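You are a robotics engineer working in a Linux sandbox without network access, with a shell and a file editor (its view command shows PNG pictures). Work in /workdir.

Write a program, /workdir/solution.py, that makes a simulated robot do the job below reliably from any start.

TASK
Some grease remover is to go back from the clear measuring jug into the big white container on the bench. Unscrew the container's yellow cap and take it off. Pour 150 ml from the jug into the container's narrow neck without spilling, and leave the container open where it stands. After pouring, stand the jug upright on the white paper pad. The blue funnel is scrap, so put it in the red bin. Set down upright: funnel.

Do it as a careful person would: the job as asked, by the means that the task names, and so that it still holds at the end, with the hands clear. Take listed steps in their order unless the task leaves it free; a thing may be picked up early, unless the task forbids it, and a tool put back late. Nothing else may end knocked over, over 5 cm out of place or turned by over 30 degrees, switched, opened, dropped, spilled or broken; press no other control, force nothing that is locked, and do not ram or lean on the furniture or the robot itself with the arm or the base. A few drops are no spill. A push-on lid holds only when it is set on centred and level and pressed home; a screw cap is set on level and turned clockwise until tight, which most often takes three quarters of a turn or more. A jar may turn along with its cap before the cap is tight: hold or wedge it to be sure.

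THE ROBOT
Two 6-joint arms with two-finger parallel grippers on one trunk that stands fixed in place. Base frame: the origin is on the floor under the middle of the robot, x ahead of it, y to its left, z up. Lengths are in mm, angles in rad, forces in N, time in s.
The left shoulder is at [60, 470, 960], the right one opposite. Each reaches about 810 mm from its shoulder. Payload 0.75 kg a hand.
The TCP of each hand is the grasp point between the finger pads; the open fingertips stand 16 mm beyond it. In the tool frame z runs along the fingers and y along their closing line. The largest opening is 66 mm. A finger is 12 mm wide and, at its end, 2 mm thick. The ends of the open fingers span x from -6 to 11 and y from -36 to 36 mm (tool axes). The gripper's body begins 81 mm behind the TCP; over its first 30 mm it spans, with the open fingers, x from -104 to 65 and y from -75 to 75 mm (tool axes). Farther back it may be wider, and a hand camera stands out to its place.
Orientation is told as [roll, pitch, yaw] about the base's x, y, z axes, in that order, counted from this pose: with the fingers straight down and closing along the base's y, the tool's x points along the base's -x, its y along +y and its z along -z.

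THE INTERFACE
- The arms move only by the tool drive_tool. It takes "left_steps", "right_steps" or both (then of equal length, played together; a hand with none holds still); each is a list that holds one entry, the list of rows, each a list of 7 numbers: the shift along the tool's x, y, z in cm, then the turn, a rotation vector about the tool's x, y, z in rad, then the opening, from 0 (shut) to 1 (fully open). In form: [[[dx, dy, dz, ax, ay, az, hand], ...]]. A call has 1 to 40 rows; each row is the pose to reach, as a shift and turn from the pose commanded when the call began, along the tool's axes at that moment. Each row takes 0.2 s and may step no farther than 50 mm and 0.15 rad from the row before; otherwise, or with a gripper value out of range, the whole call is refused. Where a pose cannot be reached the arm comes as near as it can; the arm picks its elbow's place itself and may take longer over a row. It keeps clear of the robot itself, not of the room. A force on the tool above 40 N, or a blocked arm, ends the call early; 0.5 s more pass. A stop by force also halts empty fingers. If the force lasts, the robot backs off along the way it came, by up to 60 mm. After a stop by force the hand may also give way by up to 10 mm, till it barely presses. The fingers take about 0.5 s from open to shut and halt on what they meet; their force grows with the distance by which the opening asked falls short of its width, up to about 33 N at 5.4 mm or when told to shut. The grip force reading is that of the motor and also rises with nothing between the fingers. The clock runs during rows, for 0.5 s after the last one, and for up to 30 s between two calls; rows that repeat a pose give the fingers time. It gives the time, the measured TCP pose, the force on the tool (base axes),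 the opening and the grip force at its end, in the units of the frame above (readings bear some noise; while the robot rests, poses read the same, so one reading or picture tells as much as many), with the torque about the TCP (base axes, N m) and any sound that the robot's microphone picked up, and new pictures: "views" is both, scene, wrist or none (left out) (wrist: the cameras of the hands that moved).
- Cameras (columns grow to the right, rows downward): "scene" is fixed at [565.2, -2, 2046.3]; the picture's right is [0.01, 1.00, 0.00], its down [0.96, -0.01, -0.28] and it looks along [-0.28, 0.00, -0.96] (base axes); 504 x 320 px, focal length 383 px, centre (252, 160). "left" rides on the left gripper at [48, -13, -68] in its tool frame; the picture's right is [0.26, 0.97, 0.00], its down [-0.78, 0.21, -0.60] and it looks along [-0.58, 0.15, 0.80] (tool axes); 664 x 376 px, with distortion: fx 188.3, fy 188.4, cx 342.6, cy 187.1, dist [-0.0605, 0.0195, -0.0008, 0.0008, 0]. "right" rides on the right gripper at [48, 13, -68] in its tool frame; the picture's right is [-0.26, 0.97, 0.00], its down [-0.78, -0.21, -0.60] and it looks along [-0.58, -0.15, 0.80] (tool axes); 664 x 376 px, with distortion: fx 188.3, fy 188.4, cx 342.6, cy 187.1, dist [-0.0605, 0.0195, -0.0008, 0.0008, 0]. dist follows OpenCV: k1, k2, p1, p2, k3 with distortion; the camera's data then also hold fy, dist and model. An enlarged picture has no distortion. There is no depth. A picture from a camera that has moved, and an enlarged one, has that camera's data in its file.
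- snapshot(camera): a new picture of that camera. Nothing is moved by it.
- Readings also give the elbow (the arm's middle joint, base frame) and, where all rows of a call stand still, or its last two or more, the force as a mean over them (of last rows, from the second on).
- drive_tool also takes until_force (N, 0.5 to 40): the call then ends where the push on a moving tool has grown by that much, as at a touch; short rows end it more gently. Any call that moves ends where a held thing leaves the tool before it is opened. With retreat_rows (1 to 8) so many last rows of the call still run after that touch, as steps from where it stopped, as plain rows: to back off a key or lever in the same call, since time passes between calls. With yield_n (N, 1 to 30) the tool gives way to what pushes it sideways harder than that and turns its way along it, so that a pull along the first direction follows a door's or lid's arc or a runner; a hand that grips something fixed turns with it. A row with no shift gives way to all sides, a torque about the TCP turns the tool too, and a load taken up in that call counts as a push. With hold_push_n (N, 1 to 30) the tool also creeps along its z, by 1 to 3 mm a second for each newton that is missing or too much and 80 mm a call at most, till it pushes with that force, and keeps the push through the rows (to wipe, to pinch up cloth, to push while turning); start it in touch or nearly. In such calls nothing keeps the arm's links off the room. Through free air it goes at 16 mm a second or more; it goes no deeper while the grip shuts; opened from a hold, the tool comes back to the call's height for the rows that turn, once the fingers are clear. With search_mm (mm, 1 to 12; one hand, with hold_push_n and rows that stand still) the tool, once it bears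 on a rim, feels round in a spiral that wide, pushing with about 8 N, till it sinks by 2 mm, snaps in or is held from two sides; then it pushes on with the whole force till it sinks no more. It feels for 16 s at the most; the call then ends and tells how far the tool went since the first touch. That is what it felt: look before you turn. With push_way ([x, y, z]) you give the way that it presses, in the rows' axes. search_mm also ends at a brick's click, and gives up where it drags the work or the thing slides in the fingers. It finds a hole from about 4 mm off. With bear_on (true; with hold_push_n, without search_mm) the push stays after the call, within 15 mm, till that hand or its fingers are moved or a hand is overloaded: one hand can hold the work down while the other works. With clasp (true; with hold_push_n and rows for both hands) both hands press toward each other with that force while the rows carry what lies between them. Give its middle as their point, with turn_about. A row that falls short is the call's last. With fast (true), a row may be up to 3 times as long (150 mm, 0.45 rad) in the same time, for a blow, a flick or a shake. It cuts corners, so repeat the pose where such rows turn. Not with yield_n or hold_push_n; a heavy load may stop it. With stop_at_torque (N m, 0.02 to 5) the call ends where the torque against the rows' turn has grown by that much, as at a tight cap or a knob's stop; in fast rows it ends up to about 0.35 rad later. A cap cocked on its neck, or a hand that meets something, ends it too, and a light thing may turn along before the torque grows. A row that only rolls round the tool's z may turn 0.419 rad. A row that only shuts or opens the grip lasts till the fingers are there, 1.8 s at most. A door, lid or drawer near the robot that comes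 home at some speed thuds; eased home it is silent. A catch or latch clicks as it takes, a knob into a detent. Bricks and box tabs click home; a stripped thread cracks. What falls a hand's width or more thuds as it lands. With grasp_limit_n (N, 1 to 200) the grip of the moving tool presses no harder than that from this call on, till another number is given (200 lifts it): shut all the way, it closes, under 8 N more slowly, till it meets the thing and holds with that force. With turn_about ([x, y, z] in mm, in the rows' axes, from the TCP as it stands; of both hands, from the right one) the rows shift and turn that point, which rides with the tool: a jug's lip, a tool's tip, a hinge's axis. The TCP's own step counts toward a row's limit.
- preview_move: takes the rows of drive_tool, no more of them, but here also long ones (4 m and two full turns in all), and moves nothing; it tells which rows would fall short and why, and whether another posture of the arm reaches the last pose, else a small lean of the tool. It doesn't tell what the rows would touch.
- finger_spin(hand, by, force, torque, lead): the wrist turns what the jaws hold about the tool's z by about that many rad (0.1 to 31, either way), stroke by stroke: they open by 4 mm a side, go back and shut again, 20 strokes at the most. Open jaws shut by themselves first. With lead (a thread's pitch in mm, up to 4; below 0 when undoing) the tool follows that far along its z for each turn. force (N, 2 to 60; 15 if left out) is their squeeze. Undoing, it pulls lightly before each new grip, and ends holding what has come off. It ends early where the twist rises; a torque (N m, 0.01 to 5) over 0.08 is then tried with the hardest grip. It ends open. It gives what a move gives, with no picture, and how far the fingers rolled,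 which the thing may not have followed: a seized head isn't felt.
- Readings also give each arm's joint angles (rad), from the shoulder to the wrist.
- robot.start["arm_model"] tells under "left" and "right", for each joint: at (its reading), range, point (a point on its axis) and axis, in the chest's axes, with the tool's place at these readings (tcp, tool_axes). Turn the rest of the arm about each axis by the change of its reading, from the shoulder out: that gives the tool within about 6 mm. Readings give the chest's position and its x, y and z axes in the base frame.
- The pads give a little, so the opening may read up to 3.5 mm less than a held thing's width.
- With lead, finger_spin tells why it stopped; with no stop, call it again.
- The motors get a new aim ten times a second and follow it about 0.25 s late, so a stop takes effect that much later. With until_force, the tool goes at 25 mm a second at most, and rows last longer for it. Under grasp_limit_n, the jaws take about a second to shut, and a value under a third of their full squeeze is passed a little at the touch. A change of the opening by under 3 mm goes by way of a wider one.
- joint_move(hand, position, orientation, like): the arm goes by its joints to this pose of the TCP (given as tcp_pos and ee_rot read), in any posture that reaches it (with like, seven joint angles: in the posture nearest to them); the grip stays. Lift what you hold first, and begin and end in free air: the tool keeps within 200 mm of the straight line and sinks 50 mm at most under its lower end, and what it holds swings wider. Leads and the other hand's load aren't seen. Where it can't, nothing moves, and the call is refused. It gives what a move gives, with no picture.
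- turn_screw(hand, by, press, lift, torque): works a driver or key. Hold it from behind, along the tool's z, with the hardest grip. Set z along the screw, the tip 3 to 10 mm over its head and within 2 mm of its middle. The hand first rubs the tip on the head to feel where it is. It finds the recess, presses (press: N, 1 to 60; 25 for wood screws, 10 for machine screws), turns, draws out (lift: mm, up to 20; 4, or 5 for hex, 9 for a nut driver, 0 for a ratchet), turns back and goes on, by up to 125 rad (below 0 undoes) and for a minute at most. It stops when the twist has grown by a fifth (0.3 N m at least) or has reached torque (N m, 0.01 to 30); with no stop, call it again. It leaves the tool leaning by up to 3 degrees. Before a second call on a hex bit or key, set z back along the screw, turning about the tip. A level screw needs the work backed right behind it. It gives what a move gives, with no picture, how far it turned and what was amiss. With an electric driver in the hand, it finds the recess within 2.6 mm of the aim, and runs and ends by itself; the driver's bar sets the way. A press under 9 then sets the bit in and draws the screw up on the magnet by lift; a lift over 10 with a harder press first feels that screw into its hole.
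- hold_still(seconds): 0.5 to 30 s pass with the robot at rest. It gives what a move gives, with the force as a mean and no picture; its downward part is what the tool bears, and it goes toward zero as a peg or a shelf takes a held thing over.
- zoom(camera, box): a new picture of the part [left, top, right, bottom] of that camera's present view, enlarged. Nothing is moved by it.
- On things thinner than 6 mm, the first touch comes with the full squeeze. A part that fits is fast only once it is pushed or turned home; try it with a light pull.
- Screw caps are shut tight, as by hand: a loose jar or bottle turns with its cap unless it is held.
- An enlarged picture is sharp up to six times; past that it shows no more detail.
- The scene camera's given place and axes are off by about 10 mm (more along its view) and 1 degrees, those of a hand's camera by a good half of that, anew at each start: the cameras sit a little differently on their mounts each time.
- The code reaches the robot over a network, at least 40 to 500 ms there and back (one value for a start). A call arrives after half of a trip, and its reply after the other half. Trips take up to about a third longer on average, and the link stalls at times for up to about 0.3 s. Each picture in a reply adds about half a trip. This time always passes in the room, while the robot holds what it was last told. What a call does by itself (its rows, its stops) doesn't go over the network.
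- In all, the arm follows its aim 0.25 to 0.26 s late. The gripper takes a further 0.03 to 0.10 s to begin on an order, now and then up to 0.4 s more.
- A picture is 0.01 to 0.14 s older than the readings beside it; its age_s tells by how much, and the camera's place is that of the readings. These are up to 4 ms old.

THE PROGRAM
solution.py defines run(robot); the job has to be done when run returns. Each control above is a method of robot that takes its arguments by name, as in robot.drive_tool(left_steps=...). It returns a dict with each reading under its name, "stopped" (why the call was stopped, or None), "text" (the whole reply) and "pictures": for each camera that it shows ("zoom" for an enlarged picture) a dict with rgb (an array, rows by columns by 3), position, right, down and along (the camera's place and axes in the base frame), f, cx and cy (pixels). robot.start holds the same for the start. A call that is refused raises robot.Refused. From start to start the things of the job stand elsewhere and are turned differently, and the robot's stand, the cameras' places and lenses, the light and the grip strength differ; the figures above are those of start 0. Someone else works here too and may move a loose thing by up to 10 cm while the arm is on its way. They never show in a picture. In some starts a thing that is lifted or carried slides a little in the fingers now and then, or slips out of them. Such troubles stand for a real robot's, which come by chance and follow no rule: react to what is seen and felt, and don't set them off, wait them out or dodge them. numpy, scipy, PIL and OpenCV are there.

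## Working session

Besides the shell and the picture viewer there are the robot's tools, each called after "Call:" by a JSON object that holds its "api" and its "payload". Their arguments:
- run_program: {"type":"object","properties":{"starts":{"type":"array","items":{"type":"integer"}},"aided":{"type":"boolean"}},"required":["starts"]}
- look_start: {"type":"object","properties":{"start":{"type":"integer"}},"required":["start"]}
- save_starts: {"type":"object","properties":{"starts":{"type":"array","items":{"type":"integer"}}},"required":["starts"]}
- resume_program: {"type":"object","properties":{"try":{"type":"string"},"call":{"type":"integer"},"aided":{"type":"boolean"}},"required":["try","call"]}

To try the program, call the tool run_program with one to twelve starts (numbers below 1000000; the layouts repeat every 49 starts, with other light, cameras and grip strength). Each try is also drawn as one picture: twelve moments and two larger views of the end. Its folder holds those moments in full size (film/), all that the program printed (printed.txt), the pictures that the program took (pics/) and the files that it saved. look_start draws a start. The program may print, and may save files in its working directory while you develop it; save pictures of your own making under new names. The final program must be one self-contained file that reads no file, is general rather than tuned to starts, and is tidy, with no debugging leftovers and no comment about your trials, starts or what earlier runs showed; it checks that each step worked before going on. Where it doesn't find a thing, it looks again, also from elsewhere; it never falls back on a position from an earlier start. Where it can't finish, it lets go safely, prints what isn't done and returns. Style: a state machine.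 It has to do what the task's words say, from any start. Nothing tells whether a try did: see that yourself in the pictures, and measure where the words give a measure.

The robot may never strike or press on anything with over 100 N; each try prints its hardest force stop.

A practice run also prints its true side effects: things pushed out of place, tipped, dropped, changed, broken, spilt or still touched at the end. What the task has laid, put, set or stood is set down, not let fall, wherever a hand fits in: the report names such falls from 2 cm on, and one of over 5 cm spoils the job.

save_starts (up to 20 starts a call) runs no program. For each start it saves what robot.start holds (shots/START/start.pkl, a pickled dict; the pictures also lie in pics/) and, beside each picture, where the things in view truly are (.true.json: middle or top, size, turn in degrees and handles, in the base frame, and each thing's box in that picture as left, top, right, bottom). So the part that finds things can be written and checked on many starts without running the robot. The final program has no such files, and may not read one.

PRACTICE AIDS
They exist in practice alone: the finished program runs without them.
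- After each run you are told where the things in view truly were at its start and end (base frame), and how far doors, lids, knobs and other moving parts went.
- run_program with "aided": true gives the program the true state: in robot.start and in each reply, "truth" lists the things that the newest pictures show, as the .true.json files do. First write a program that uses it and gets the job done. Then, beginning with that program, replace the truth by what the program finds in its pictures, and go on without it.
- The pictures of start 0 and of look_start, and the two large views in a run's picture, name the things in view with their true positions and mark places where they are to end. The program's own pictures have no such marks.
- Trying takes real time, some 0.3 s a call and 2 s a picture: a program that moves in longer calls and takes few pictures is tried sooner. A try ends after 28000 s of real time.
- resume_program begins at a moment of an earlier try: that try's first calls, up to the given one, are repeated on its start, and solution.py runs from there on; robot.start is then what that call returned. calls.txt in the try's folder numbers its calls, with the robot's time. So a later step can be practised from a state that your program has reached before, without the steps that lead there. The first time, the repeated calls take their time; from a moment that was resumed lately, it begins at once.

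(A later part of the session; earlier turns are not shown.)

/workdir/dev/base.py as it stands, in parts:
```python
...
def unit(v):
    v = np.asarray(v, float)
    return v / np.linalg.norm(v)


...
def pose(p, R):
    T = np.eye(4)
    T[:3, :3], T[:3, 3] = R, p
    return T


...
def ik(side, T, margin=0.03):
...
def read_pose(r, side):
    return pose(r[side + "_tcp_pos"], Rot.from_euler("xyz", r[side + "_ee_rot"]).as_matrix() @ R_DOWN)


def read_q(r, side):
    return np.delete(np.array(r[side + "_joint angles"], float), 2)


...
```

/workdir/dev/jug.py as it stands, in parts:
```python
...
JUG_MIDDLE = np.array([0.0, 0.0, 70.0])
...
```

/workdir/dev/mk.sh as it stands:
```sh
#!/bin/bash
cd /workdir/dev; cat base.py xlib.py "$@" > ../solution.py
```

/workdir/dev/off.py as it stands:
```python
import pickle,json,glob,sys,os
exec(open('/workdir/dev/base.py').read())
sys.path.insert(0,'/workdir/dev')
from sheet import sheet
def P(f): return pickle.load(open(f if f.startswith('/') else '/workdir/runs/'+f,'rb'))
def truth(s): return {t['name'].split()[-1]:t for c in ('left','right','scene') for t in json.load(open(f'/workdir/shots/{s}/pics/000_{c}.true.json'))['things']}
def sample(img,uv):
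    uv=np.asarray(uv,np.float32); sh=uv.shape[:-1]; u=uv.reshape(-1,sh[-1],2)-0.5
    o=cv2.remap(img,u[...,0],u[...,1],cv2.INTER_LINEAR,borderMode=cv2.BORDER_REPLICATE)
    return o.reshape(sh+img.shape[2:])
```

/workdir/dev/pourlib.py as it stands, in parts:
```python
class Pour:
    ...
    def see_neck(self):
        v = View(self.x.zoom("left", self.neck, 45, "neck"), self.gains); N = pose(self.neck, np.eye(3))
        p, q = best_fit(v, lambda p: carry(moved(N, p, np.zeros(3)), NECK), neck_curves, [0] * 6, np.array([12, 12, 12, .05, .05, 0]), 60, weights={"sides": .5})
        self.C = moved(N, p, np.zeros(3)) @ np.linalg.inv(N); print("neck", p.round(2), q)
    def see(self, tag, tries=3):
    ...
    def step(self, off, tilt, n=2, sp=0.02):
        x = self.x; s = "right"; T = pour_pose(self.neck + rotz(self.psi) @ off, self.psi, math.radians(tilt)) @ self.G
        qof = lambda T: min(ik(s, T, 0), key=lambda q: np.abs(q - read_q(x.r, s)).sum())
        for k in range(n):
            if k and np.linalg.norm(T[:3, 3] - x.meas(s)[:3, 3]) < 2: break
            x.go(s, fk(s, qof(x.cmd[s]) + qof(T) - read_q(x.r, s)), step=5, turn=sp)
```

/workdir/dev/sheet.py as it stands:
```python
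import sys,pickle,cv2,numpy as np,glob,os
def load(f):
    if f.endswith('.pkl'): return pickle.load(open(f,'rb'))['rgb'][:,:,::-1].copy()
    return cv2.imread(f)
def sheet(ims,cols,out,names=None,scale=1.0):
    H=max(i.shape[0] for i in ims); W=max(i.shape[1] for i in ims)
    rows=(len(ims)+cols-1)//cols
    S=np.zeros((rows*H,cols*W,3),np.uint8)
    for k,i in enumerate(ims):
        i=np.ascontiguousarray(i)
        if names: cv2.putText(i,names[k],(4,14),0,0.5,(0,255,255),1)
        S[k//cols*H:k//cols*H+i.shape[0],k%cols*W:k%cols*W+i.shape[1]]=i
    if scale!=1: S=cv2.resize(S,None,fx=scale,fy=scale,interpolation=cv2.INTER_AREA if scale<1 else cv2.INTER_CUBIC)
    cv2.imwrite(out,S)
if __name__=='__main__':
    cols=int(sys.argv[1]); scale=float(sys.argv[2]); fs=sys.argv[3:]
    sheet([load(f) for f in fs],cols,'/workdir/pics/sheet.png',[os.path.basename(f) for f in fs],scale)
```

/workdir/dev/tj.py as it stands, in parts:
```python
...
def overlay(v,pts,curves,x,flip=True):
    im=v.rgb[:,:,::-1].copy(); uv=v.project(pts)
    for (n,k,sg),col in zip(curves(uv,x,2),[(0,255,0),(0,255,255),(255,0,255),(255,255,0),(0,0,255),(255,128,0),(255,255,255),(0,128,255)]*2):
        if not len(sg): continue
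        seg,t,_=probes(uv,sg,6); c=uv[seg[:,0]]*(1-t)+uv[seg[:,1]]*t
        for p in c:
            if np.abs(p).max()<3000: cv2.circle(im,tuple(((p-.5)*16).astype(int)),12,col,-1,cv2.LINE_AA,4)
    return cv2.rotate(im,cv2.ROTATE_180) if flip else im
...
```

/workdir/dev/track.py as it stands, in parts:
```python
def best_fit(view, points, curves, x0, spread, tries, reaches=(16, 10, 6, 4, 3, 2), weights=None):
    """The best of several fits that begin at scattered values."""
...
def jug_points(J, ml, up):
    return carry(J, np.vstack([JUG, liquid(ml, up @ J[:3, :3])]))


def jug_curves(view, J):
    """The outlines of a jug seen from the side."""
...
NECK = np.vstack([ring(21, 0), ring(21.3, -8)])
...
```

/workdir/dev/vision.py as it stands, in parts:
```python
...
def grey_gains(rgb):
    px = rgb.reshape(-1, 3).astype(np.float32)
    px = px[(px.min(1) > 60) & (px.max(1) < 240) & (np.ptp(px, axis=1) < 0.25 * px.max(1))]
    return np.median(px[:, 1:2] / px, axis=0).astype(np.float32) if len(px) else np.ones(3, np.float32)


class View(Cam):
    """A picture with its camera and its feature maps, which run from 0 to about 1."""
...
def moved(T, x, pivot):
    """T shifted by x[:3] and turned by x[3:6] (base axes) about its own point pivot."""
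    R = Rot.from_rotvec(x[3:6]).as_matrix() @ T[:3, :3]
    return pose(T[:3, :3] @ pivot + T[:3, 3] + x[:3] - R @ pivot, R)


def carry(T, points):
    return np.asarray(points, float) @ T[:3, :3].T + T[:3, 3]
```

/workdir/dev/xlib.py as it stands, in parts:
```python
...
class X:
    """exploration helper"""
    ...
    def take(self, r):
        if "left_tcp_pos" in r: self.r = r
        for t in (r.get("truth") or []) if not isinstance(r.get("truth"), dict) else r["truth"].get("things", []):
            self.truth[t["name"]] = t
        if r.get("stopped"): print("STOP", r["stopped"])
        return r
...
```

Call:
{"api": "resume_program", "payload": {"try": "016_start2", "call": 165, "aided": true}}

```text
start 2: the program ran to its end; ended at 254 s after 62 calls; force stops 0; side effects: jug tipped; jug is still touched; picture: runs/017_start2/film.png
truly, at the start (base frame, mm): grease remover container middle [309.0, 50.0, 941.0], turned 90.0 degrees; measuring jug middle [309.0, -240.0, 872.0], turned -90.0 degrees; inspection pad middle [522.0, -287.0, 804.0], turned -95.0 degrees; funnel middle [337.0, 340.0, 862.0], turned 154.0 degrees; reject bin top [464.0, 10.0, 804.0], turned 0.0 degrees; steel ring middle [607.0, 490.0, 893.0], turned -20.0 degrees; air valve middle [592.0, -450.0, 860.0], turned to 0.0 degrees (shut 0.0, open 90.0); lid middle [309.0, 50.0, 1075.0], turned 90.0 degrees
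truly, at the end (base frame, mm): grease remover container middle [307.0, 48.0, 941.0], turned 94.0 degrees; measuring jug middle [411.0, 32.0, 1158.0], turned -7.0 degrees; inspection pad middle [522.0, -287.0, 804.0], turned -95.0 degrees; funnel middle [337.0, 340.0, 862.0], turned 154.0 degrees; height gauge lever middle [607.0, 7.0, 938.0], turned to -0.0 degrees (shut 0.0, open 60.0); reject bin middle [464.0, 10.0, 862.0], turned 0.0 degrees; height gauge middle [629.0, 50.0, 905.0], turned -90.0 degrees; gauge platen middle [609.0, 50.0, 838.0], slid to -0.0 (shut 0.0, open 55.0); steel ring middle [607.0, 490.0, 893.0], turned -20.0 degrees; steel ring middle [695.0, 490.0, 893.0], turned -65.0 degrees
truly, parts that move: air valve turns from 0 (shut) to 90 (open) degrees: 0 at the start, 0 to 0 on the way, 0 at the end; height gauge lever turns from 0 (shut) to 60 (open) degrees: -0 at the start, -0 to -0 on the way, -0 at the end; gauge platen slides from 0 (shut) to 55 (open) mm: -0 at the start, -0 to -0 on the way, -0 at the end
neck [-4.98  4.86  1.56 -0.02 -0.03  0.  ] {'mouth': 0.8369526863098145, 'sides': 0.5199999809265137}
a t189.0 lip [-5.4  1.7 28.8] tilt 49.62 ml 304.1 brim 486 roll -0.2 q 4.18 F 33
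t53_0 t192.1 lip [-8.1 -3.7 21.9] tilt 52.12 ml 308.5 brim 426 roll -0.6 q 3.42 F 21
t55_0 t193.8 lip [-5.7 -2.3 22.4] tilt 53.53 ml 311.5 brim 393 roll -1.2 q 3.75 F 33
t56_0 t195.5 lip [-4.7  0.7 29.7] tilt 56.15 ml 306.7 brim 333 roll 0.1 q 3.48 F 33
t56_1 t198.4 lip [-3.9  1.4 29.7] tilt 56.28 ml 304.0 brim 330 roll -0.1 q 3.52 F 28
t57_0 t199.6 lip [-3.1  1.3 29.2] tilt 56.53 ml 306.9 brim 324 roll -0.3 q 3.63 F 11
t57_1 t202.5 lip [-3.1  1.3 30.7] tilt 56.85 ml 286.1 brim 317 roll -0.1 q 3.39 F 11
t58_0 t203.7 lip [-5.7  1.  31.6] tilt 58.02 ml 309.0 brim 292 roll -0.2 q 3.82 F 9
t58_1 t206.8 lip [-5.7  0.8 33. ] tilt 58.38 ml 284.9 brim 284 roll -0.1 q 3.84 F 9
t59_0 t208.1 lip [-6.  -2.9 32.9] tilt 59.18 ml 305.1 brim 268 roll 0.2 q 3.62 F 31
t59_1 t211.0 lip [-4.9 -2.5 33.1] tilt 59.05 ml 305.5 brim 270 roll 0.2 q 3.51 F 26
t60_0 t212.1 lip [-5.5 -0.6 27.8] tilt 59.74 ml 305.3 brim 256 roll -0.1 q 3.52 F 33
t60_1 t215.3 lip [-4.9 -0.4 28. ] tilt 59.74 ml 301.0 brim 256 roll -0.1 q 3.70 F 27
t61_0 t216.6 lip [-6.1  0.7 25.6] tilt 60.80 ml 299.7 brim 235 roll -0.7 q 3.62 F 12
t61_1 t219.4 lip [-5.3  0.6 27.6] tilt 60.70 ml 286.4 brim 237 roll -0.4 q 3.31 F 13
t62_0 t220.7 lip [-5.8  0.9 30.7] tilt 61.68 ml 282.3 brim 218 roll -0.2 q 3.40 F 14
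t62_1 t223.6 lip [-5.7  0.9 32.1] tilt 61.97 ml 268.4 brim 213 roll -0.1 q 3.49 F 11
t63_0 t224.7 lip [-4.8 -1.3 35.6] tilt 63.19 ml 268.0 brim 190 roll -0.0 q 2.85 F 31
t63_1 t227.8 lip [-4.3 -1.6 35.9] tilt 63.18 ml 236.9 brim 190 roll 0.5 q 3.00 F 26
t64_0 t228.8 lip [-3.9 -0.4 33.3] tilt 63.67 ml 236.5 brim 182 roll 0.1 q 3.35 F 31
t64_1 t231.7 lip [-3.5  0.2 33. ] tilt 63.60 ml 227.4 brim 183 roll -0.0 q 3.58 F 26
t65_0 t232.9 lip [-6.  -0.8 30.2] tilt 65.07 ml 224.4 brim 158 roll -0.2 q 3.49 F 31
t65_1 t235.8 lip [-5.7 -0.2 30.1] tilt 65.22 ml 207.8 brim 155 roll -0.4 q 3.24 F 27
w0 t241.7 lip [-5.   0.2 31.3] tilt 65.19 ml 196.6 brim 156 roll -0.2 q 3.75 F 19
w1 t247.6 lip [-4.5  0.6 32.9] tilt 65.15 ml 187.5 brim 156 roll -0.2 q 3.20 F 15
back t253.4 lip [-0.9  4.3 50.6] tilt 59.47 ml 186.7 brim 262 roll 2.7 q 2.85 F 21
```

```bash
cd /workdir; python3 - <<'E'
exec(open('/workdir/dev/off.py').read())
fs=['t58_1','t61_1','t65_0','n60','n63','w1','s60','s63','s']
sheet([cv2.rotate(P('017_start2/%s.pkl'%f)['rgb'][:,:,::-1],cv2.ROTATE_180) for f in fs],3,'/workdir/pics/sheet.png',fs,0.85)
E
```

```text
(no output)
```

View /workdir/pics/sheet.png

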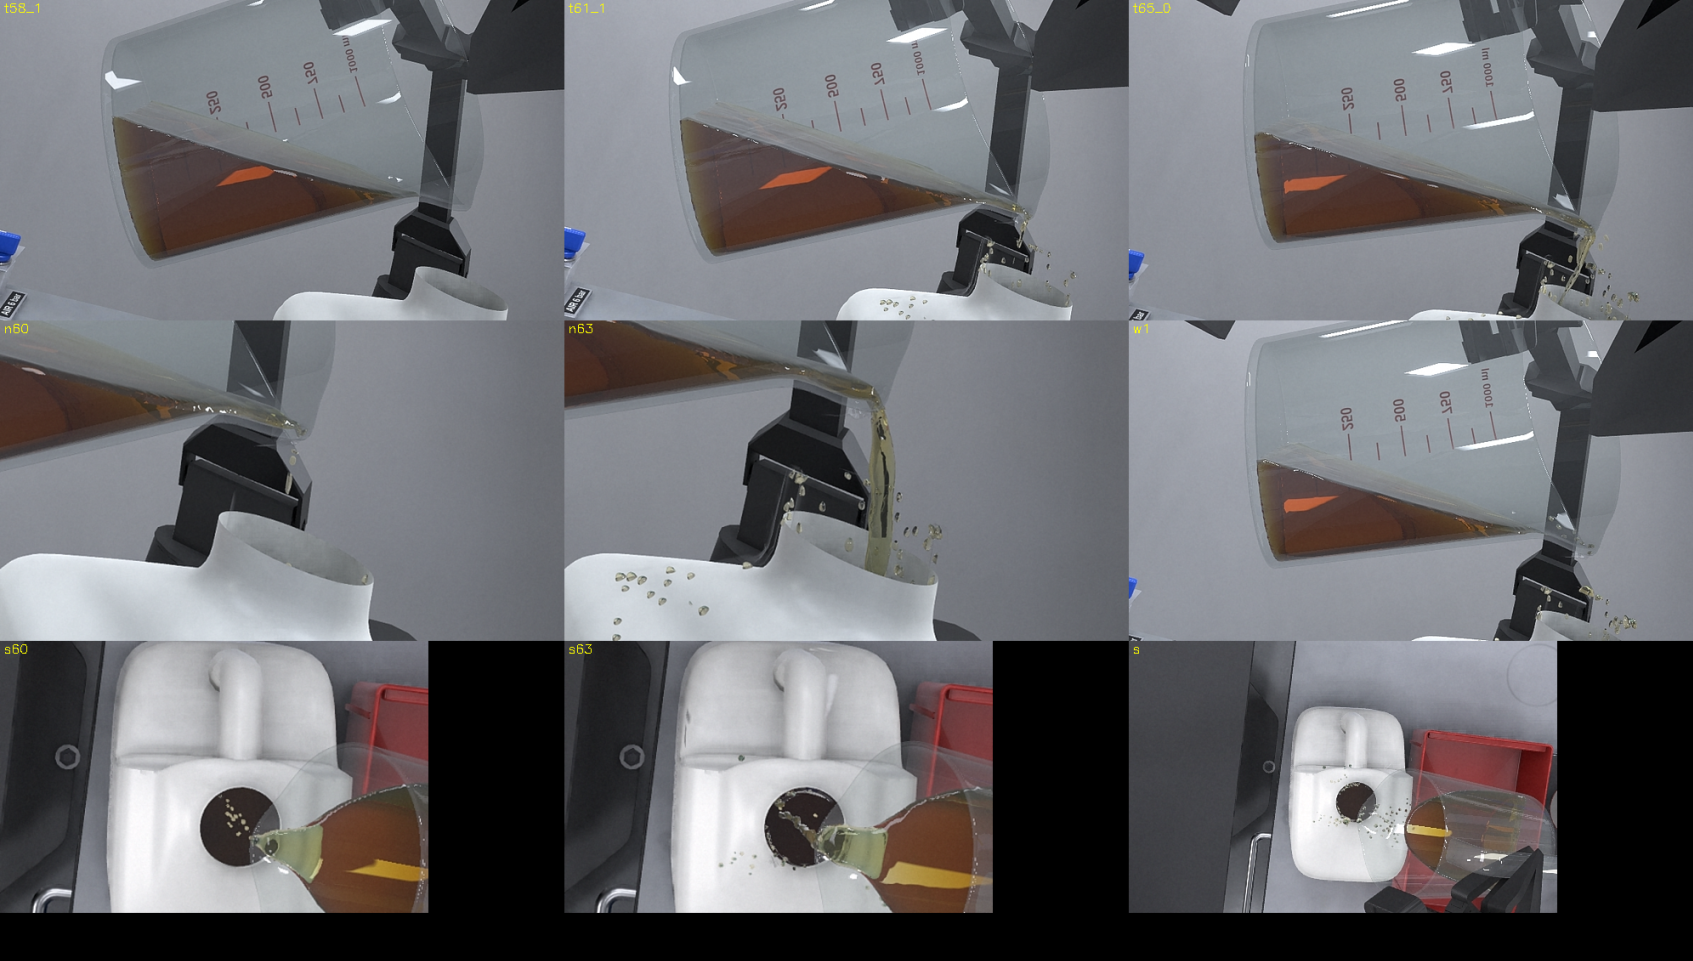

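```bash
cd /workdir/dev; cat > an.py <<'E'
exec(open('/workdir/dev/off.py').read())
np.set_printoptions(suppress=True,linewidth=200,formatter={'float':lambda v:'%5.2f'%v})
ds=sorted([(P(f)['reading']['clock'],os.path.basename(f)[:-4],P(f)) for f in glob.glob('/workdir/runs/017_start2/[atwb]*.pkl')],key=lambda a:a[0])
pq=pc=None
for t,n,d in ds:
    q=read_q(d['reading'],'right'); c=min(ik('right',d['cmd']['right'],0),key=lambda a:abs(a-q).sum())
    if pq is not None and (n[-1]!='1' or n in('t58_1','t63_1','w1')): print('%6s'%n,'dc',np.degrees(c-pc),'dq',np.degrees(q-pq),'lag',np.degrees(c-q))
    pq,pc=q,c
print(q)
E
python3 an.py
```

```text
 t53_0 dc [ 1.31 -1.49  1.04 -3.61 -1.99  0.84] dq [ 1.09  0.11  0.11 -3.84 -1.55  1.32] lag [ 0.35 -1.50  0.45 -0.25 -0.27  0.22]
 t55_0 dc [ 0.86 -2.24  1.29 -1.46 -1.20 -0.76] dq [ 0.80 -1.03  1.20 -1.38 -1.26 -0.40] lag [ 0.41 -2.71  0.54 -0.34 -0.22 -0.14]
 t56_0 dc [ 0.42 -2.07  1.62 -0.54 -1.94 -1.06] dq [ 0.40 -2.29  2.06 -0.11 -2.12 -1.60] lag [ 0.43 -2.49  0.10 -0.76 -0.03  0.41]
 t57_0 dc [ 0.21  0.19 -0.75 -0.63  0.05  0.05] dq [ 0.23  0.00  0.00 -0.40  0.00  0.00] lag [ 0.41 -2.12 -1.00 -0.99  0.13  0.46]
 t58_0 dc [ 0.26 -0.03 -0.26 -0.89 -0.45 -0.12] dq [ 0.29  0.00 -0.40 -1.20 -0.29  0.00] lag [ 0.39 -2.03 -0.63 -0.67 -0.04  0.34]
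 t58_1 dc [ 0.00  0.00  0.00  0.00  0.00  0.00] dq [ 0.00 -0.11 -0.11 -0.11  0.00  0.00] lag [ 0.39 -1.92 -0.51 -0.56 -0.04  0.34]
 t59_0 dc [ 0.34 -0.36  0.84 -0.45 -0.98 -0.12] dq [ 0.57 -0.06  0.11 -1.38 -0.97  0.69] lag [ 0.15 -2.22  0.21  0.36 -0.05 -0.47]
 t60_0 dc [ 0.13 -0.74  1.30 -0.24 -0.71 -0.68] dq [ 0.00 -0.52  1.60  0.00 -1.03 -0.80] lag [ 0.29 -2.33 -0.21 -0.28  0.39 -0.11]
 t61_0 dc [ 0.33 -0.45 -0.07 -1.05 -0.16  0.07] dq [ 0.23  0.00  0.00 -1.20  0.00 -0.06] lag [ 0.27 -2.61 -0.44 -0.13  0.28  0.02]
 t62_0 dc [ 0.43 -0.44  0.04 -0.92 -0.57  0.06] dq [ 0.17 -0.29 -0.06 -0.52 -0.29 -0.34] lag [ 0.52 -2.54 -0.35 -0.76 -0.06  0.42]
 t63_0 dc [ 0.46 -0.48  0.69 -1.16 -0.91  0.40] dq [ 0.69 -0.52  0.00 -2.18 -0.80  1.32] lag [ 0.18 -2.38  0.46  0.37 -0.16 -0.50]
 t63_1 dc [ 0.00  0.00  0.00  0.00  0.00  0.00] dq [ 0.00 -0.06  0.11 -0.11  0.00  0.11] lag [ 0.18 -2.33  0.34  0.49 -0.16 -0.62]
 t64_0 dc [ 0.14 -0.22  0.90  0.18 -0.60 -1.18] dq [ 0.00  0.00  0.40  0.92 -0.17 -1.32] lag [ 0.32 -2.55  0.84 -0.25 -0.60 -0.48]
 t65_0 dc [ 0.44 -0.50  1.07 -1.33 -1.27  0.14] dq [ 0.52 -0.29  0.92 -1.83 -1.38  0.40] lag [ 0.24 -2.54  0.82  0.25 -0.37 -0.62]
    w0 dc [ 0.00  0.00  0.00  0.00  0.00  0.00] dq [ 0.00 -0.17  0.23 -0.11 -0.11  0.00] lag [ 0.24 -2.25  0.53  0.37 -0.26 -0.73]
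    w1 dc [ 0.00  0.00  0.00  0.00  0.00  0.00] dq [ 0.11 -0.23  0.00  0.00  0.00  0.00] lag [ 0.13 -2.02  0.53  0.37 -0.26 -0.73]
  back dc [-2.59  2.52 -2.37  6.98  3.49 -0.36] dq [-2.52  0.23 -1.38  7.62  2.81 -1.09] lag [ 0.06  0.27 -0.46 -0.28  0.42 -0.00]
[ 0.87  0.33  1.02  0.32  0.57 -1.32]
```

```bash
cd /workdir/dev; cat > tp.py <<'E'
__name__='x'; exec(open('/workdir/dev/tj.py').read())
G0=grey_gains(P('014_start2/l_full.pkl')['rgb'])
ds=sorted([(P(f)['reading']['clock'],os.path.basename(f)[:-4],P(f)) for f in glob.glob('/workdir/runs/017_start2/[atwb]*.pkl')],key=lambda a:a[0])
l=open('/workdir/runs/014_start2/printed.txt').read().strip().split('\n')[-1]; G=np.array(eval(l[2:].split(' q ')[0]))
N=pose([307,48,1066],np.eye(3)); v=View(P('017_start2/neck.pkl'),G0)
p,q=best_fit(v,lambda p:carry(moved(N,p,np.zeros(3)),NECK),neck_curves,[0]*6,np.array([12,12,12,.05,.05,0]),60,weights={"sides":.5}); C=moved(N,p,np.zeros(3))@np.linalg.inv(N); up=C[:3,2]
ml=307; ims=[]; show=sys.argv[1:]; out=[]
for k,(t,n,d) in enumerate(ds):
    M=read_pose(d['reading'],'right'); J=C@M@np.linalg.inv(G); v=View(d,G0); s=.4 if k else 1; t0=time.time()
    pts=lambda p: jug_points(moved(J,p,JUG_MIDDLE),p[6],unit(up+[p[7],p[8],0])); cv=jug_curves(v,J)
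    p,q=best_fit(v,pts,cv,[0,0,0,0,0,0,ml,0,0],np.array([12*s]*3+[.06*s]*3+[30,.005,.005]),3 if k else 12,(30,16,10,10,6,6,4,3,2)[1 if k else 0:],{"ends":.3,"far":.3})
    K=np.linalg.inv(C)@moved(J,p,JUG_MIDDLE); G=np.linalg.inv(K)@M; ml=p[6]
    out.append('%s %.0f (%.1f,%.1f) L%.2f'%(n,ml,*np.degrees(p[7:]),q['level']))
    if n in show:
        print(n,{k:round(a,2) for k,a in q.items()})
        ims.append(cv2.resize(overlay(v,pts(p),cv,p)[90:320,110:600],None,fx=1.9,fy=1.9,interpolation=cv2.INTER_CUBIC))
print(' | '.join(out),round(time.time()-t0,2))
if ims: sheet(ims,2,'/workdir/pics/sheet.png')
E
python3 tp.py t57_1 t58_1 t63_1 w1
```

```text
t57_1 {'ends': 0.57, 'far': 0.4, 'level': 0.59, 'liquid': 0.72, 'marks': 0.49, 'rim': 0.25, 'wall': 0.61}
t58_1 {'ends': 0.57, 'far': 0.43, 'level': 0.59, 'liquid': 0.6, 'marks': 0.7, 'rim': 0.27, 'wall': 0.59}
t63_1 {'ends': 0.29, 'far': 0.09, 'level': 0.5, 'liquid': 0.54, 'marks': 0.84, 'rim': 0.29, 'wall': 0.67}
w1 {'ends': 0.0, 'far': 0.06, 'level': 0.39, 'liquid': 0.53, 'marks': 0.98, 'rim': 0.26, 'wall': 0.53}
a 304 (-0.1,-0.5) L0.52 | t53_0 308 (0.0,-0.4) L0.45 | t55_0 312 (0.0,-0.3) L0.55 | t56_0 307 (-0.3,-0.1) L0.50 | t56_1 304 (-0.2,-0.2) L0.47 | t57_0 307 (0.1,-0.6) L0.56 | t57_1 286 (-0.1,-0.2) L0.59 | t58_0 309 (-0.1,-0.1) L0.55 | t58_1 285 (-0.0,-0.1) L0.59 | t59_0 305 (-0.1,0.3) L0.56 | t59_1 306 (-0.2,-0.2) L0.51 | t60_0 305 (-0.3,-0.2) L0.51 | t60_1 301 (0.0,-0.1) L0.57 | t61_0 300 (-0.3,-0.2) L0.55 | t61_1 286 (-0.1,-0.1) L0.44 | t62_0 282 (0.3,-0.2) L0.43 | t62_1 268 (-0.0,-0.1) L0.47 | t63_0 267 (0.2,-0.2) L0.38 | t63_1 237 (-0.1,-0.2) L0.50 | t64_0 237 (0.1,-0.3) L0.45 | t64_1 228 (-0.0,-0.2) L0.50 | t65_0 224 (0.2,-0.2) L0.66 | t65_1 207 (-0.0,-0.4) L0.39 | w0 197 (-0.0,-0.2) L0.58 | w1 187 (0.1,-0.1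) L0.39 | back 187 (-0.2,-0.1) L0.53 0.15
```

View /workdir/pics/sheet.png

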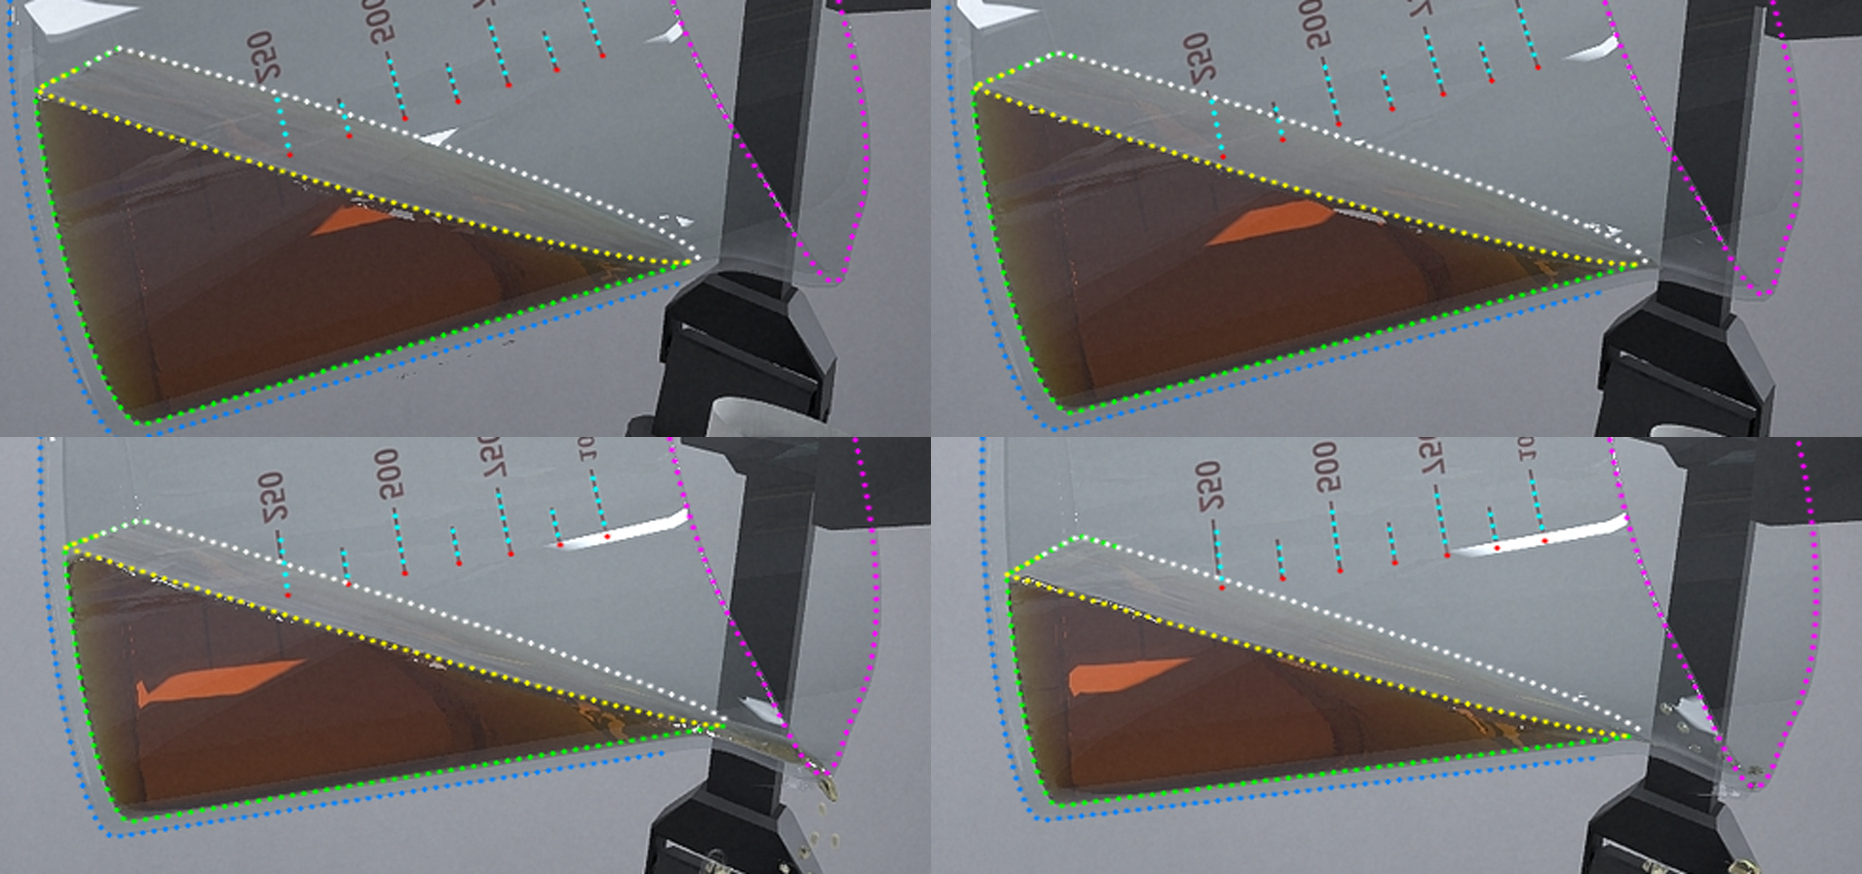

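```bash
cd /workdir/dev; python3 tp.py t57_0 t58_0 t58_1 t59_0 >/dev/null; python3 - <<'E'
exec(open('/workdir/dev/off.py').read())
fs=['t58_0','t58_1','t59_0','t59_1']
sheet([cv2.resize(cv2.rotate(P('017_start2/%s.pkl'%f)['rgb'][:,:,::-1],cv2.ROTATE_180)[100:270,110:590],None,fx=1.9,fy=1.9,interpolation=cv2.INTER_CUBIC) for f in fs],2,'/workdir/pics/sheet.png',fs)
E
```

```text
(no output)
```

View /workdir/pics/sheet.png

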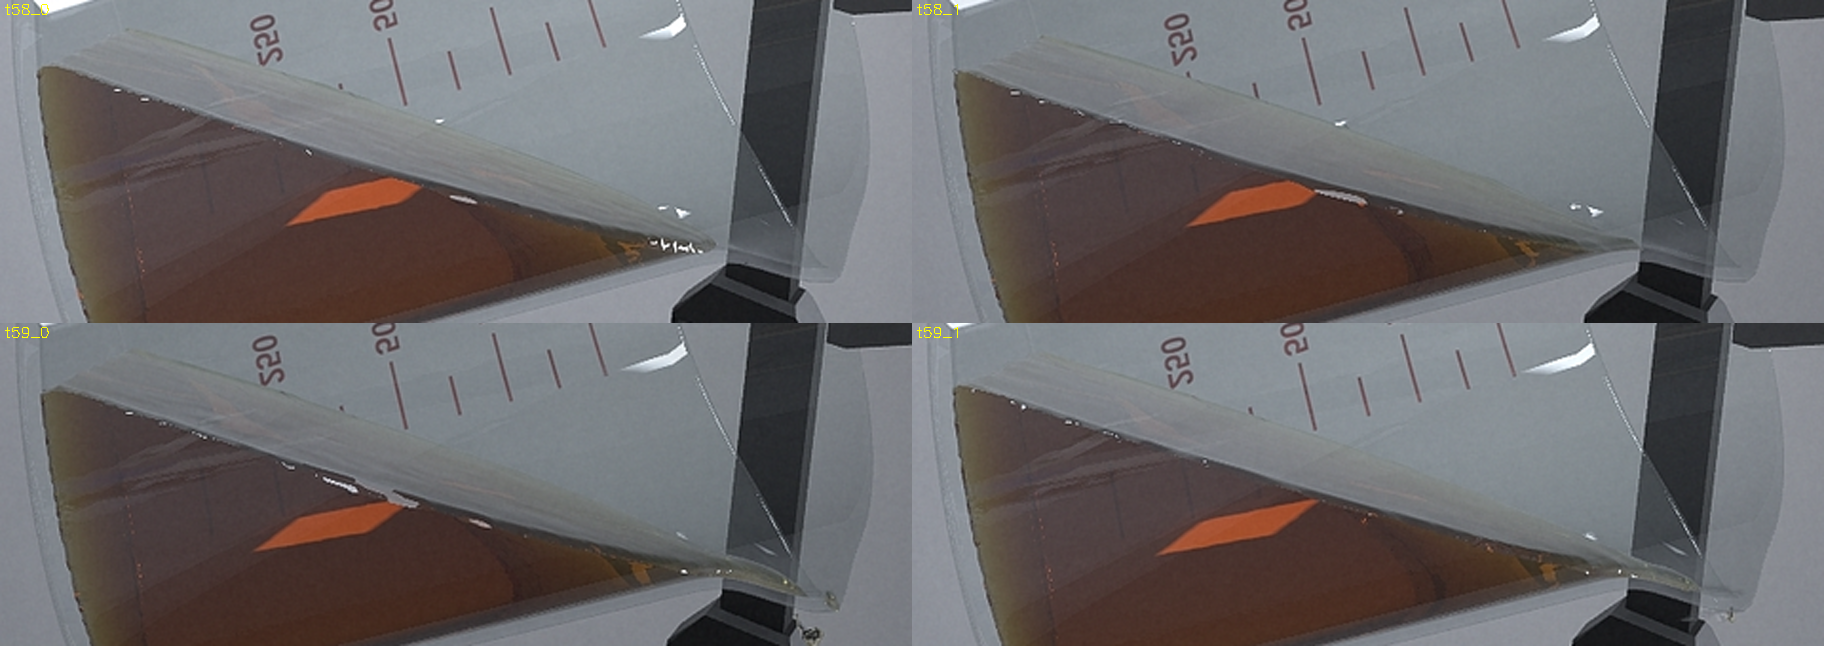

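```bash
cd /workdir/dev; python3 - <<'E'
exec(open('/workdir/dev/off.py').read())
l=open('/workdir/runs/014_start2/printed.txt').read().strip().split('\n')[-1]; G,q=l[2:].split(' q ')
for name,f,ml in (('e13','016_start2/c.pkl',307),('e14','017_start2/back.pkl',187)):
  open('/workdir/dev/%s.py'%name,'w').write('''
def run(robot):
    np.set_printoptions(suppress=True)
    import io, contextlib
    x = X(robot); x.hand["right"] = 0.0; x.cmd["right"] = np.array(%s)
    p = Pour(x, [307, 48, 1066], math.radians(172), np.array(%s)); p.ml = %d
    p.see_neck(); p.see("a", 12)
    p.step([-30, 30, 70], 48, 1)
    for t, off in ((50, [-30, 100, 45]), (30, [-60, 110, 90]), (0, [-90, 120, 150])):
        p.step(off, t, 2); out = []; t0 = x.r["clock"]
        for k, w in enumerate((0, 1, 1, 2, 4, 8)):
            if w: x.take(robot.hold_still(seconds=w))
            with contextlib.redirect_stdout(io.StringIO()): p.see("t%%d_%%d" %% (t, k), 3 if k else 12)
            out.append("%%.0fs %%.1f" %% (x.r["clock"] - t0, p.ml))
        print(t, "%%.1f" %% math.degrees(p.tilt), out)
'''%(P(f)['cmd']['right'].tolist(),G,ml))
E
./mk.sh vision.py jug.py track.py pourlib.py e13.py; tail -1 ../runs/017_start2/calls.txt
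```

```text
227 253.7 s zoom
```

Call:
{"api": "resume_program", "payload": {"try": "016_start2", "call": 165, "aided": true}}

```text
start 2: the program crashed; ended at 246 s after 31 calls; force stops 0; side effects: jug is still touched; picture: runs/018_start2/film.png
truly, at the start (base frame, mm): grease remover container middle [309.0, 50.0, 941.0], turned 90.0 degrees; measuring jug middle [309.0, -240.0, 872.0], turned -90.0 degrees; inspection pad middle [522.0, -287.0, 804.0], turned -95.0 degrees; funnel middle [337.0, 340.0, 862.0], turned 154.0 degrees; reject bin top [464.0, 10.0, 804.0], turned 0.0 degrees; steel ring middle [607.0, 490.0, 893.0], turned -20.0 degrees; air valve middle [592.0, -450.0, 860.0], turned to 0.0 degrees (shut 0.0, open 90.0); lid middle [309.0, 50.0, 1075.0], turned 90.0 degrees
truly, at the end (base frame, mm): grease remover container middle [307.0, 48.0, 941.0], turned 94.0 degrees; measuring jug middle [466.0, -79.0, 1138.0], turned -4.0 degrees; inspection pad middle [522.0, -287.0, 804.0], turned -95.0 degrees; funnel middle [337.0, 340.0, 862.0], turned 154.0 degrees; reject bin top [464.0, 10.0, 804.0], turned 0.0 degrees; height gauge lever middle [607.0, 7.0, 938.0], turned to -0.0 degrees (shut 0.0, open 60.0); reject bin middle [464.0, 10.0, 862.0], turned 0.0 degrees; height gauge middle [629.0, 50.0, 905.0], turned -90.0 degrees; rubber stamp middle [629.0, -95.0, 839.0], turned -90.0 degrees; gauge platen middle [609.0, 50.0, 838.0], slid to -0.0 (shut 0.0, open 55.0); steel ring middle [607.0, 490.0, 893.0], turned -20.0 degrees; gauge start button middle [775.0, -95.0, 864.0], slid to -0.0 (shut 0.0, open 4.0); nail brush middle [659.0, -210.0, 817.0], turned -88.0 degrees; mastering button middle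 [775.0, -150.0, 864.0], slid to -0.0 (shut 0.0, open 4.0); reset button middle [775.0, -205.0, 864.0], slid to -0.0 (shut 0.0, open 4.0); belt speed dial middle [775.0, -265.0, 870.0], turned to 60.0 degrees (shut 0.0, open 120.0)
truly, parts that move: air valve turns from 0 (shut) to 90 (open) degrees: 0 at the start, 0 to 0 on the way, 0 at the end; height gauge lever turns from 0 (shut) to 60 (open) degrees: -0 at the start, -0 to -0 on the way, -0 at the end; gauge platen slides from 0 (shut) to 55 (open) mm: -0 at the start, -0 to -0 on the way, -0 at the end; gauge start button slides from 0 (shut) to 4 (open) mm: -0 at the start, -0 to -0 on the way, -0 at the end; mastering button slides from 0 (shut) to 4 (open) mm: -0 at the start, -0 to -0 on the way, -0 at the end; reset button slides from 0 (shut) to 4 (open) mm: -0 at the start, -0 to -0 on the way, -0 at the end; belt speed dial turns from 0 (shut) to 120 (open) degrees: 60 at the start, 60 to 60 on the way, 60 at the end
neck [-5.09  4.71  1.52 -0.02 -0.03  0.  ] {'mouth': 0.8200761079788208, 'sides': 0.5199999809265137}
a t189.0 lip [-5.5  1.7 28.8] tilt 49.62 ml 304.3 brim 486 roll -0.2 q 4.07 F 33
50 50.9 ['0s 298.9', '2s 299.1', '4s 296.2', '7s 290.6', '12s 278.8', '21s 280.2']
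30 29.7 ['0s 310.0', '2s 310.8', '4s 310.7', '7s 305.2', '12s 307.2', '21s 306.2']
Traceback (most recent call last):
  File "solution.py", line 530, in run
    p.step(off, t, 2); out = []; t0 = x.r["clock"]
    ~~~~~~^^^^^^^^^^^
  File "solution.py", line 520, in step
    x.go(s, fk(s, qof(x.cmd[s]) + qof(T) - read_q(x.r, s)), step=5, turn=sp)
                                  ~~~^^^
  File "solution.py", line 517, in <lambda>
    qof = lambda T: min(ik(s, T, 0), key=lambda q: np.abs(q - read_q(x.r, s)).sum())
                    ~~~^^^^^^^^^^^^^^^^^^^^^^^^^^^^^^^^^^^^^^^^^^^^^^^^^^^^^^^^^^^^^
ValueError: min() iterable argument is empty
```

```bash
cd /workdir/dev; ./mk.sh vision.py jug.py track.py pourlib.py e14.py
```

```text
(no output)
```

Call:
{"api": "resume_program", "payload": {"try": "017_start2", "call": 227, "aided": true}}

```text
start 2: the program crashed; ended at 311 s after 31 calls; force stops 0; side effects: jug is still touched; picture: runs/019_start2/film.png
truly, at the start (base frame, mm): grease remover container middle [309.0, 50.0, 941.0], turned 90.0 degrees; measuring jug middle [309.0, -240.0, 872.0], turned -90.0 degrees; inspection pad middle [522.0, -287.0, 804.0], turned -95.0 degrees; funnel middle [337.0, 340.0, 862.0], turned 154.0 degrees; reject bin top [464.0, 10.0, 804.0], turned 0.0 degrees; steel ring middle [607.0, 490.0, 893.0], turned -20.0 degrees; air valve middle [592.0, -450.0, 860.0], turned to 0.0 degrees (shut 0.0, open 90.0); lid middle [309.0, 50.0, 1075.0], turned 90.0 degrees
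truly, at the end (base frame, mm): grease remover container middle [307.0, 48.0, 941.0], turned 94.0 degrees; measuring jug middle [466.0, -80.0, 1141.0], turned -4.0 degrees; inspection pad middle [522.0, -287.0, 804.0], turned -95.0 degrees; funnel middle [337.0, 340.0, 862.0], turned 154.0 degrees; reject bin top [464.0, 10.0, 804.0], turned 0.0 degrees; height gauge lever middle [607.0, 7.0, 938.0], turned to -0.0 degrees (shut 0.0, open 60.0); reject bin middle [464.0, 10.0, 862.0], turned 0.0 degrees; height gauge middle [629.0, 50.0, 905.0], turned -90.0 degrees; rubber stamp middle [629.0, -95.0, 839.0], turned -90.0 degrees; gauge platen middle [609.0, 50.0, 838.0], slid to -0.0 (shut 0.0, open 55.0); steel ring middle [607.0, 490.0, 893.0], turned -20.0 degrees; gauge start button middle [775.0, -95.0, 864.0], slid to -0.0 (shut 0.0, open 4.0); nail brush middle [659.0, -210.0, 817.0], turned -88.0 degrees; mastering button middle [775.0, -150.0, 864.0], slid to -0.0 (shut 0.0, open 4.0); reset button middle [775.0, -205.0, 864.0], slid to -0.0 (shut 0.0, open 4.0); belt speed dial middle [775.0, -265.0, 870.0], turned to 60.0 degrees (shut 0.0, open 120.0)
truly, parts that move: air valve turns from 0 (shut) to 90 (open) degrees: 0 at the start, 0 to 0 on the way, 0 at the end; height gauge lever turns from 0 (shut) to 60 (open) degrees: -0 at the start, -0 to -0 on the way, -0 at the end; gauge platen slides from 0 (shut) to 55 (open) mm: -0 at the start, -0 to -0 on the way, -0 at the end; gauge start button slides from 0 (shut) to 4 (open) mm: -0 at the start, -0 to -0 on the way, -0 at the end; mastering button slides from 0 (shut) to 4 (open) mm: -0 at the start, -0 to -0 on the way, -0 at the end; reset button slides from 0 (shut) to 4 (open) mm: -0 at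 the start, -0 to -0 on the way, -0 at the end; belt speed dial turns from 0 (shut) to 120 (open) degrees: 60 at the start, 60 to 60 on the way, 60 at the end
neck [-5.23  4.59  1.41 -0.02 -0.03  0.  ] {'mouth': 0.8020986914634705, 'sides': 0.4399999976158142}
a t253.7 lip [-1.3  4.  51.2] tilt 59.29 ml 185.8 brim 266 roll 2.7 q 3.46 F 21
50 51.1 ['0s 190.5', '2s 191.3', '4s 191.1', '7s 189.7', '12s 190.2', '21s 190.5']
30 30.2 ['0s 195.0', '3s 193.9', '4s 193.5', '7s 193.0', '12s 194.2', '21s 195.0']
Traceback (most recent call last):
  File "solution.py", line 530, in run
    p.step(off, t, 2); out = []; t0 = x.r["clock"]
    ~~~~~~^^^^^^^^^^^
  File "solution.py", line 520, in step
    x.go(s, fk(s, qof(x.cmd[s]) + qof(T) - read_q(x.r, s)), step=5, turn=sp)
                                  ~~~^^^
  File "solution.py", line 517, in <lambda>
    qof = lambda T: min(ik(s, T, 0), key=lambda q: np.abs(q - read_q(x.r, s)).sum())
                    ~~~^^^^^^^^^^^^^^^^^^^^^^^^^^^^^^^^^^^^^^^^^^^^^^^^^^^^^^^^^^^^^
ValueError: min() iterable argument is empty
```

```bash
cd /workdir/dev; python3 - <<'E'
exec(open('/workdir/dev/off.py').read())
fs=['018_start2/t50_0','018_start2/t50_5','018_start2/t30_1','018_start2/t30_5']
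sheet([cv2.resize(cv2.rotate(P('%s.pkl'%f)['rgb'][:,:,::-1],cv2.ROTATE_180)[110:360,110:560],None,fx=2,fy=2,interpolation=cv2.INTER_CUBIC) for f in fs],2,'/workdir/pics/sheet.png',fs)
E
```

```text
(no output)
```

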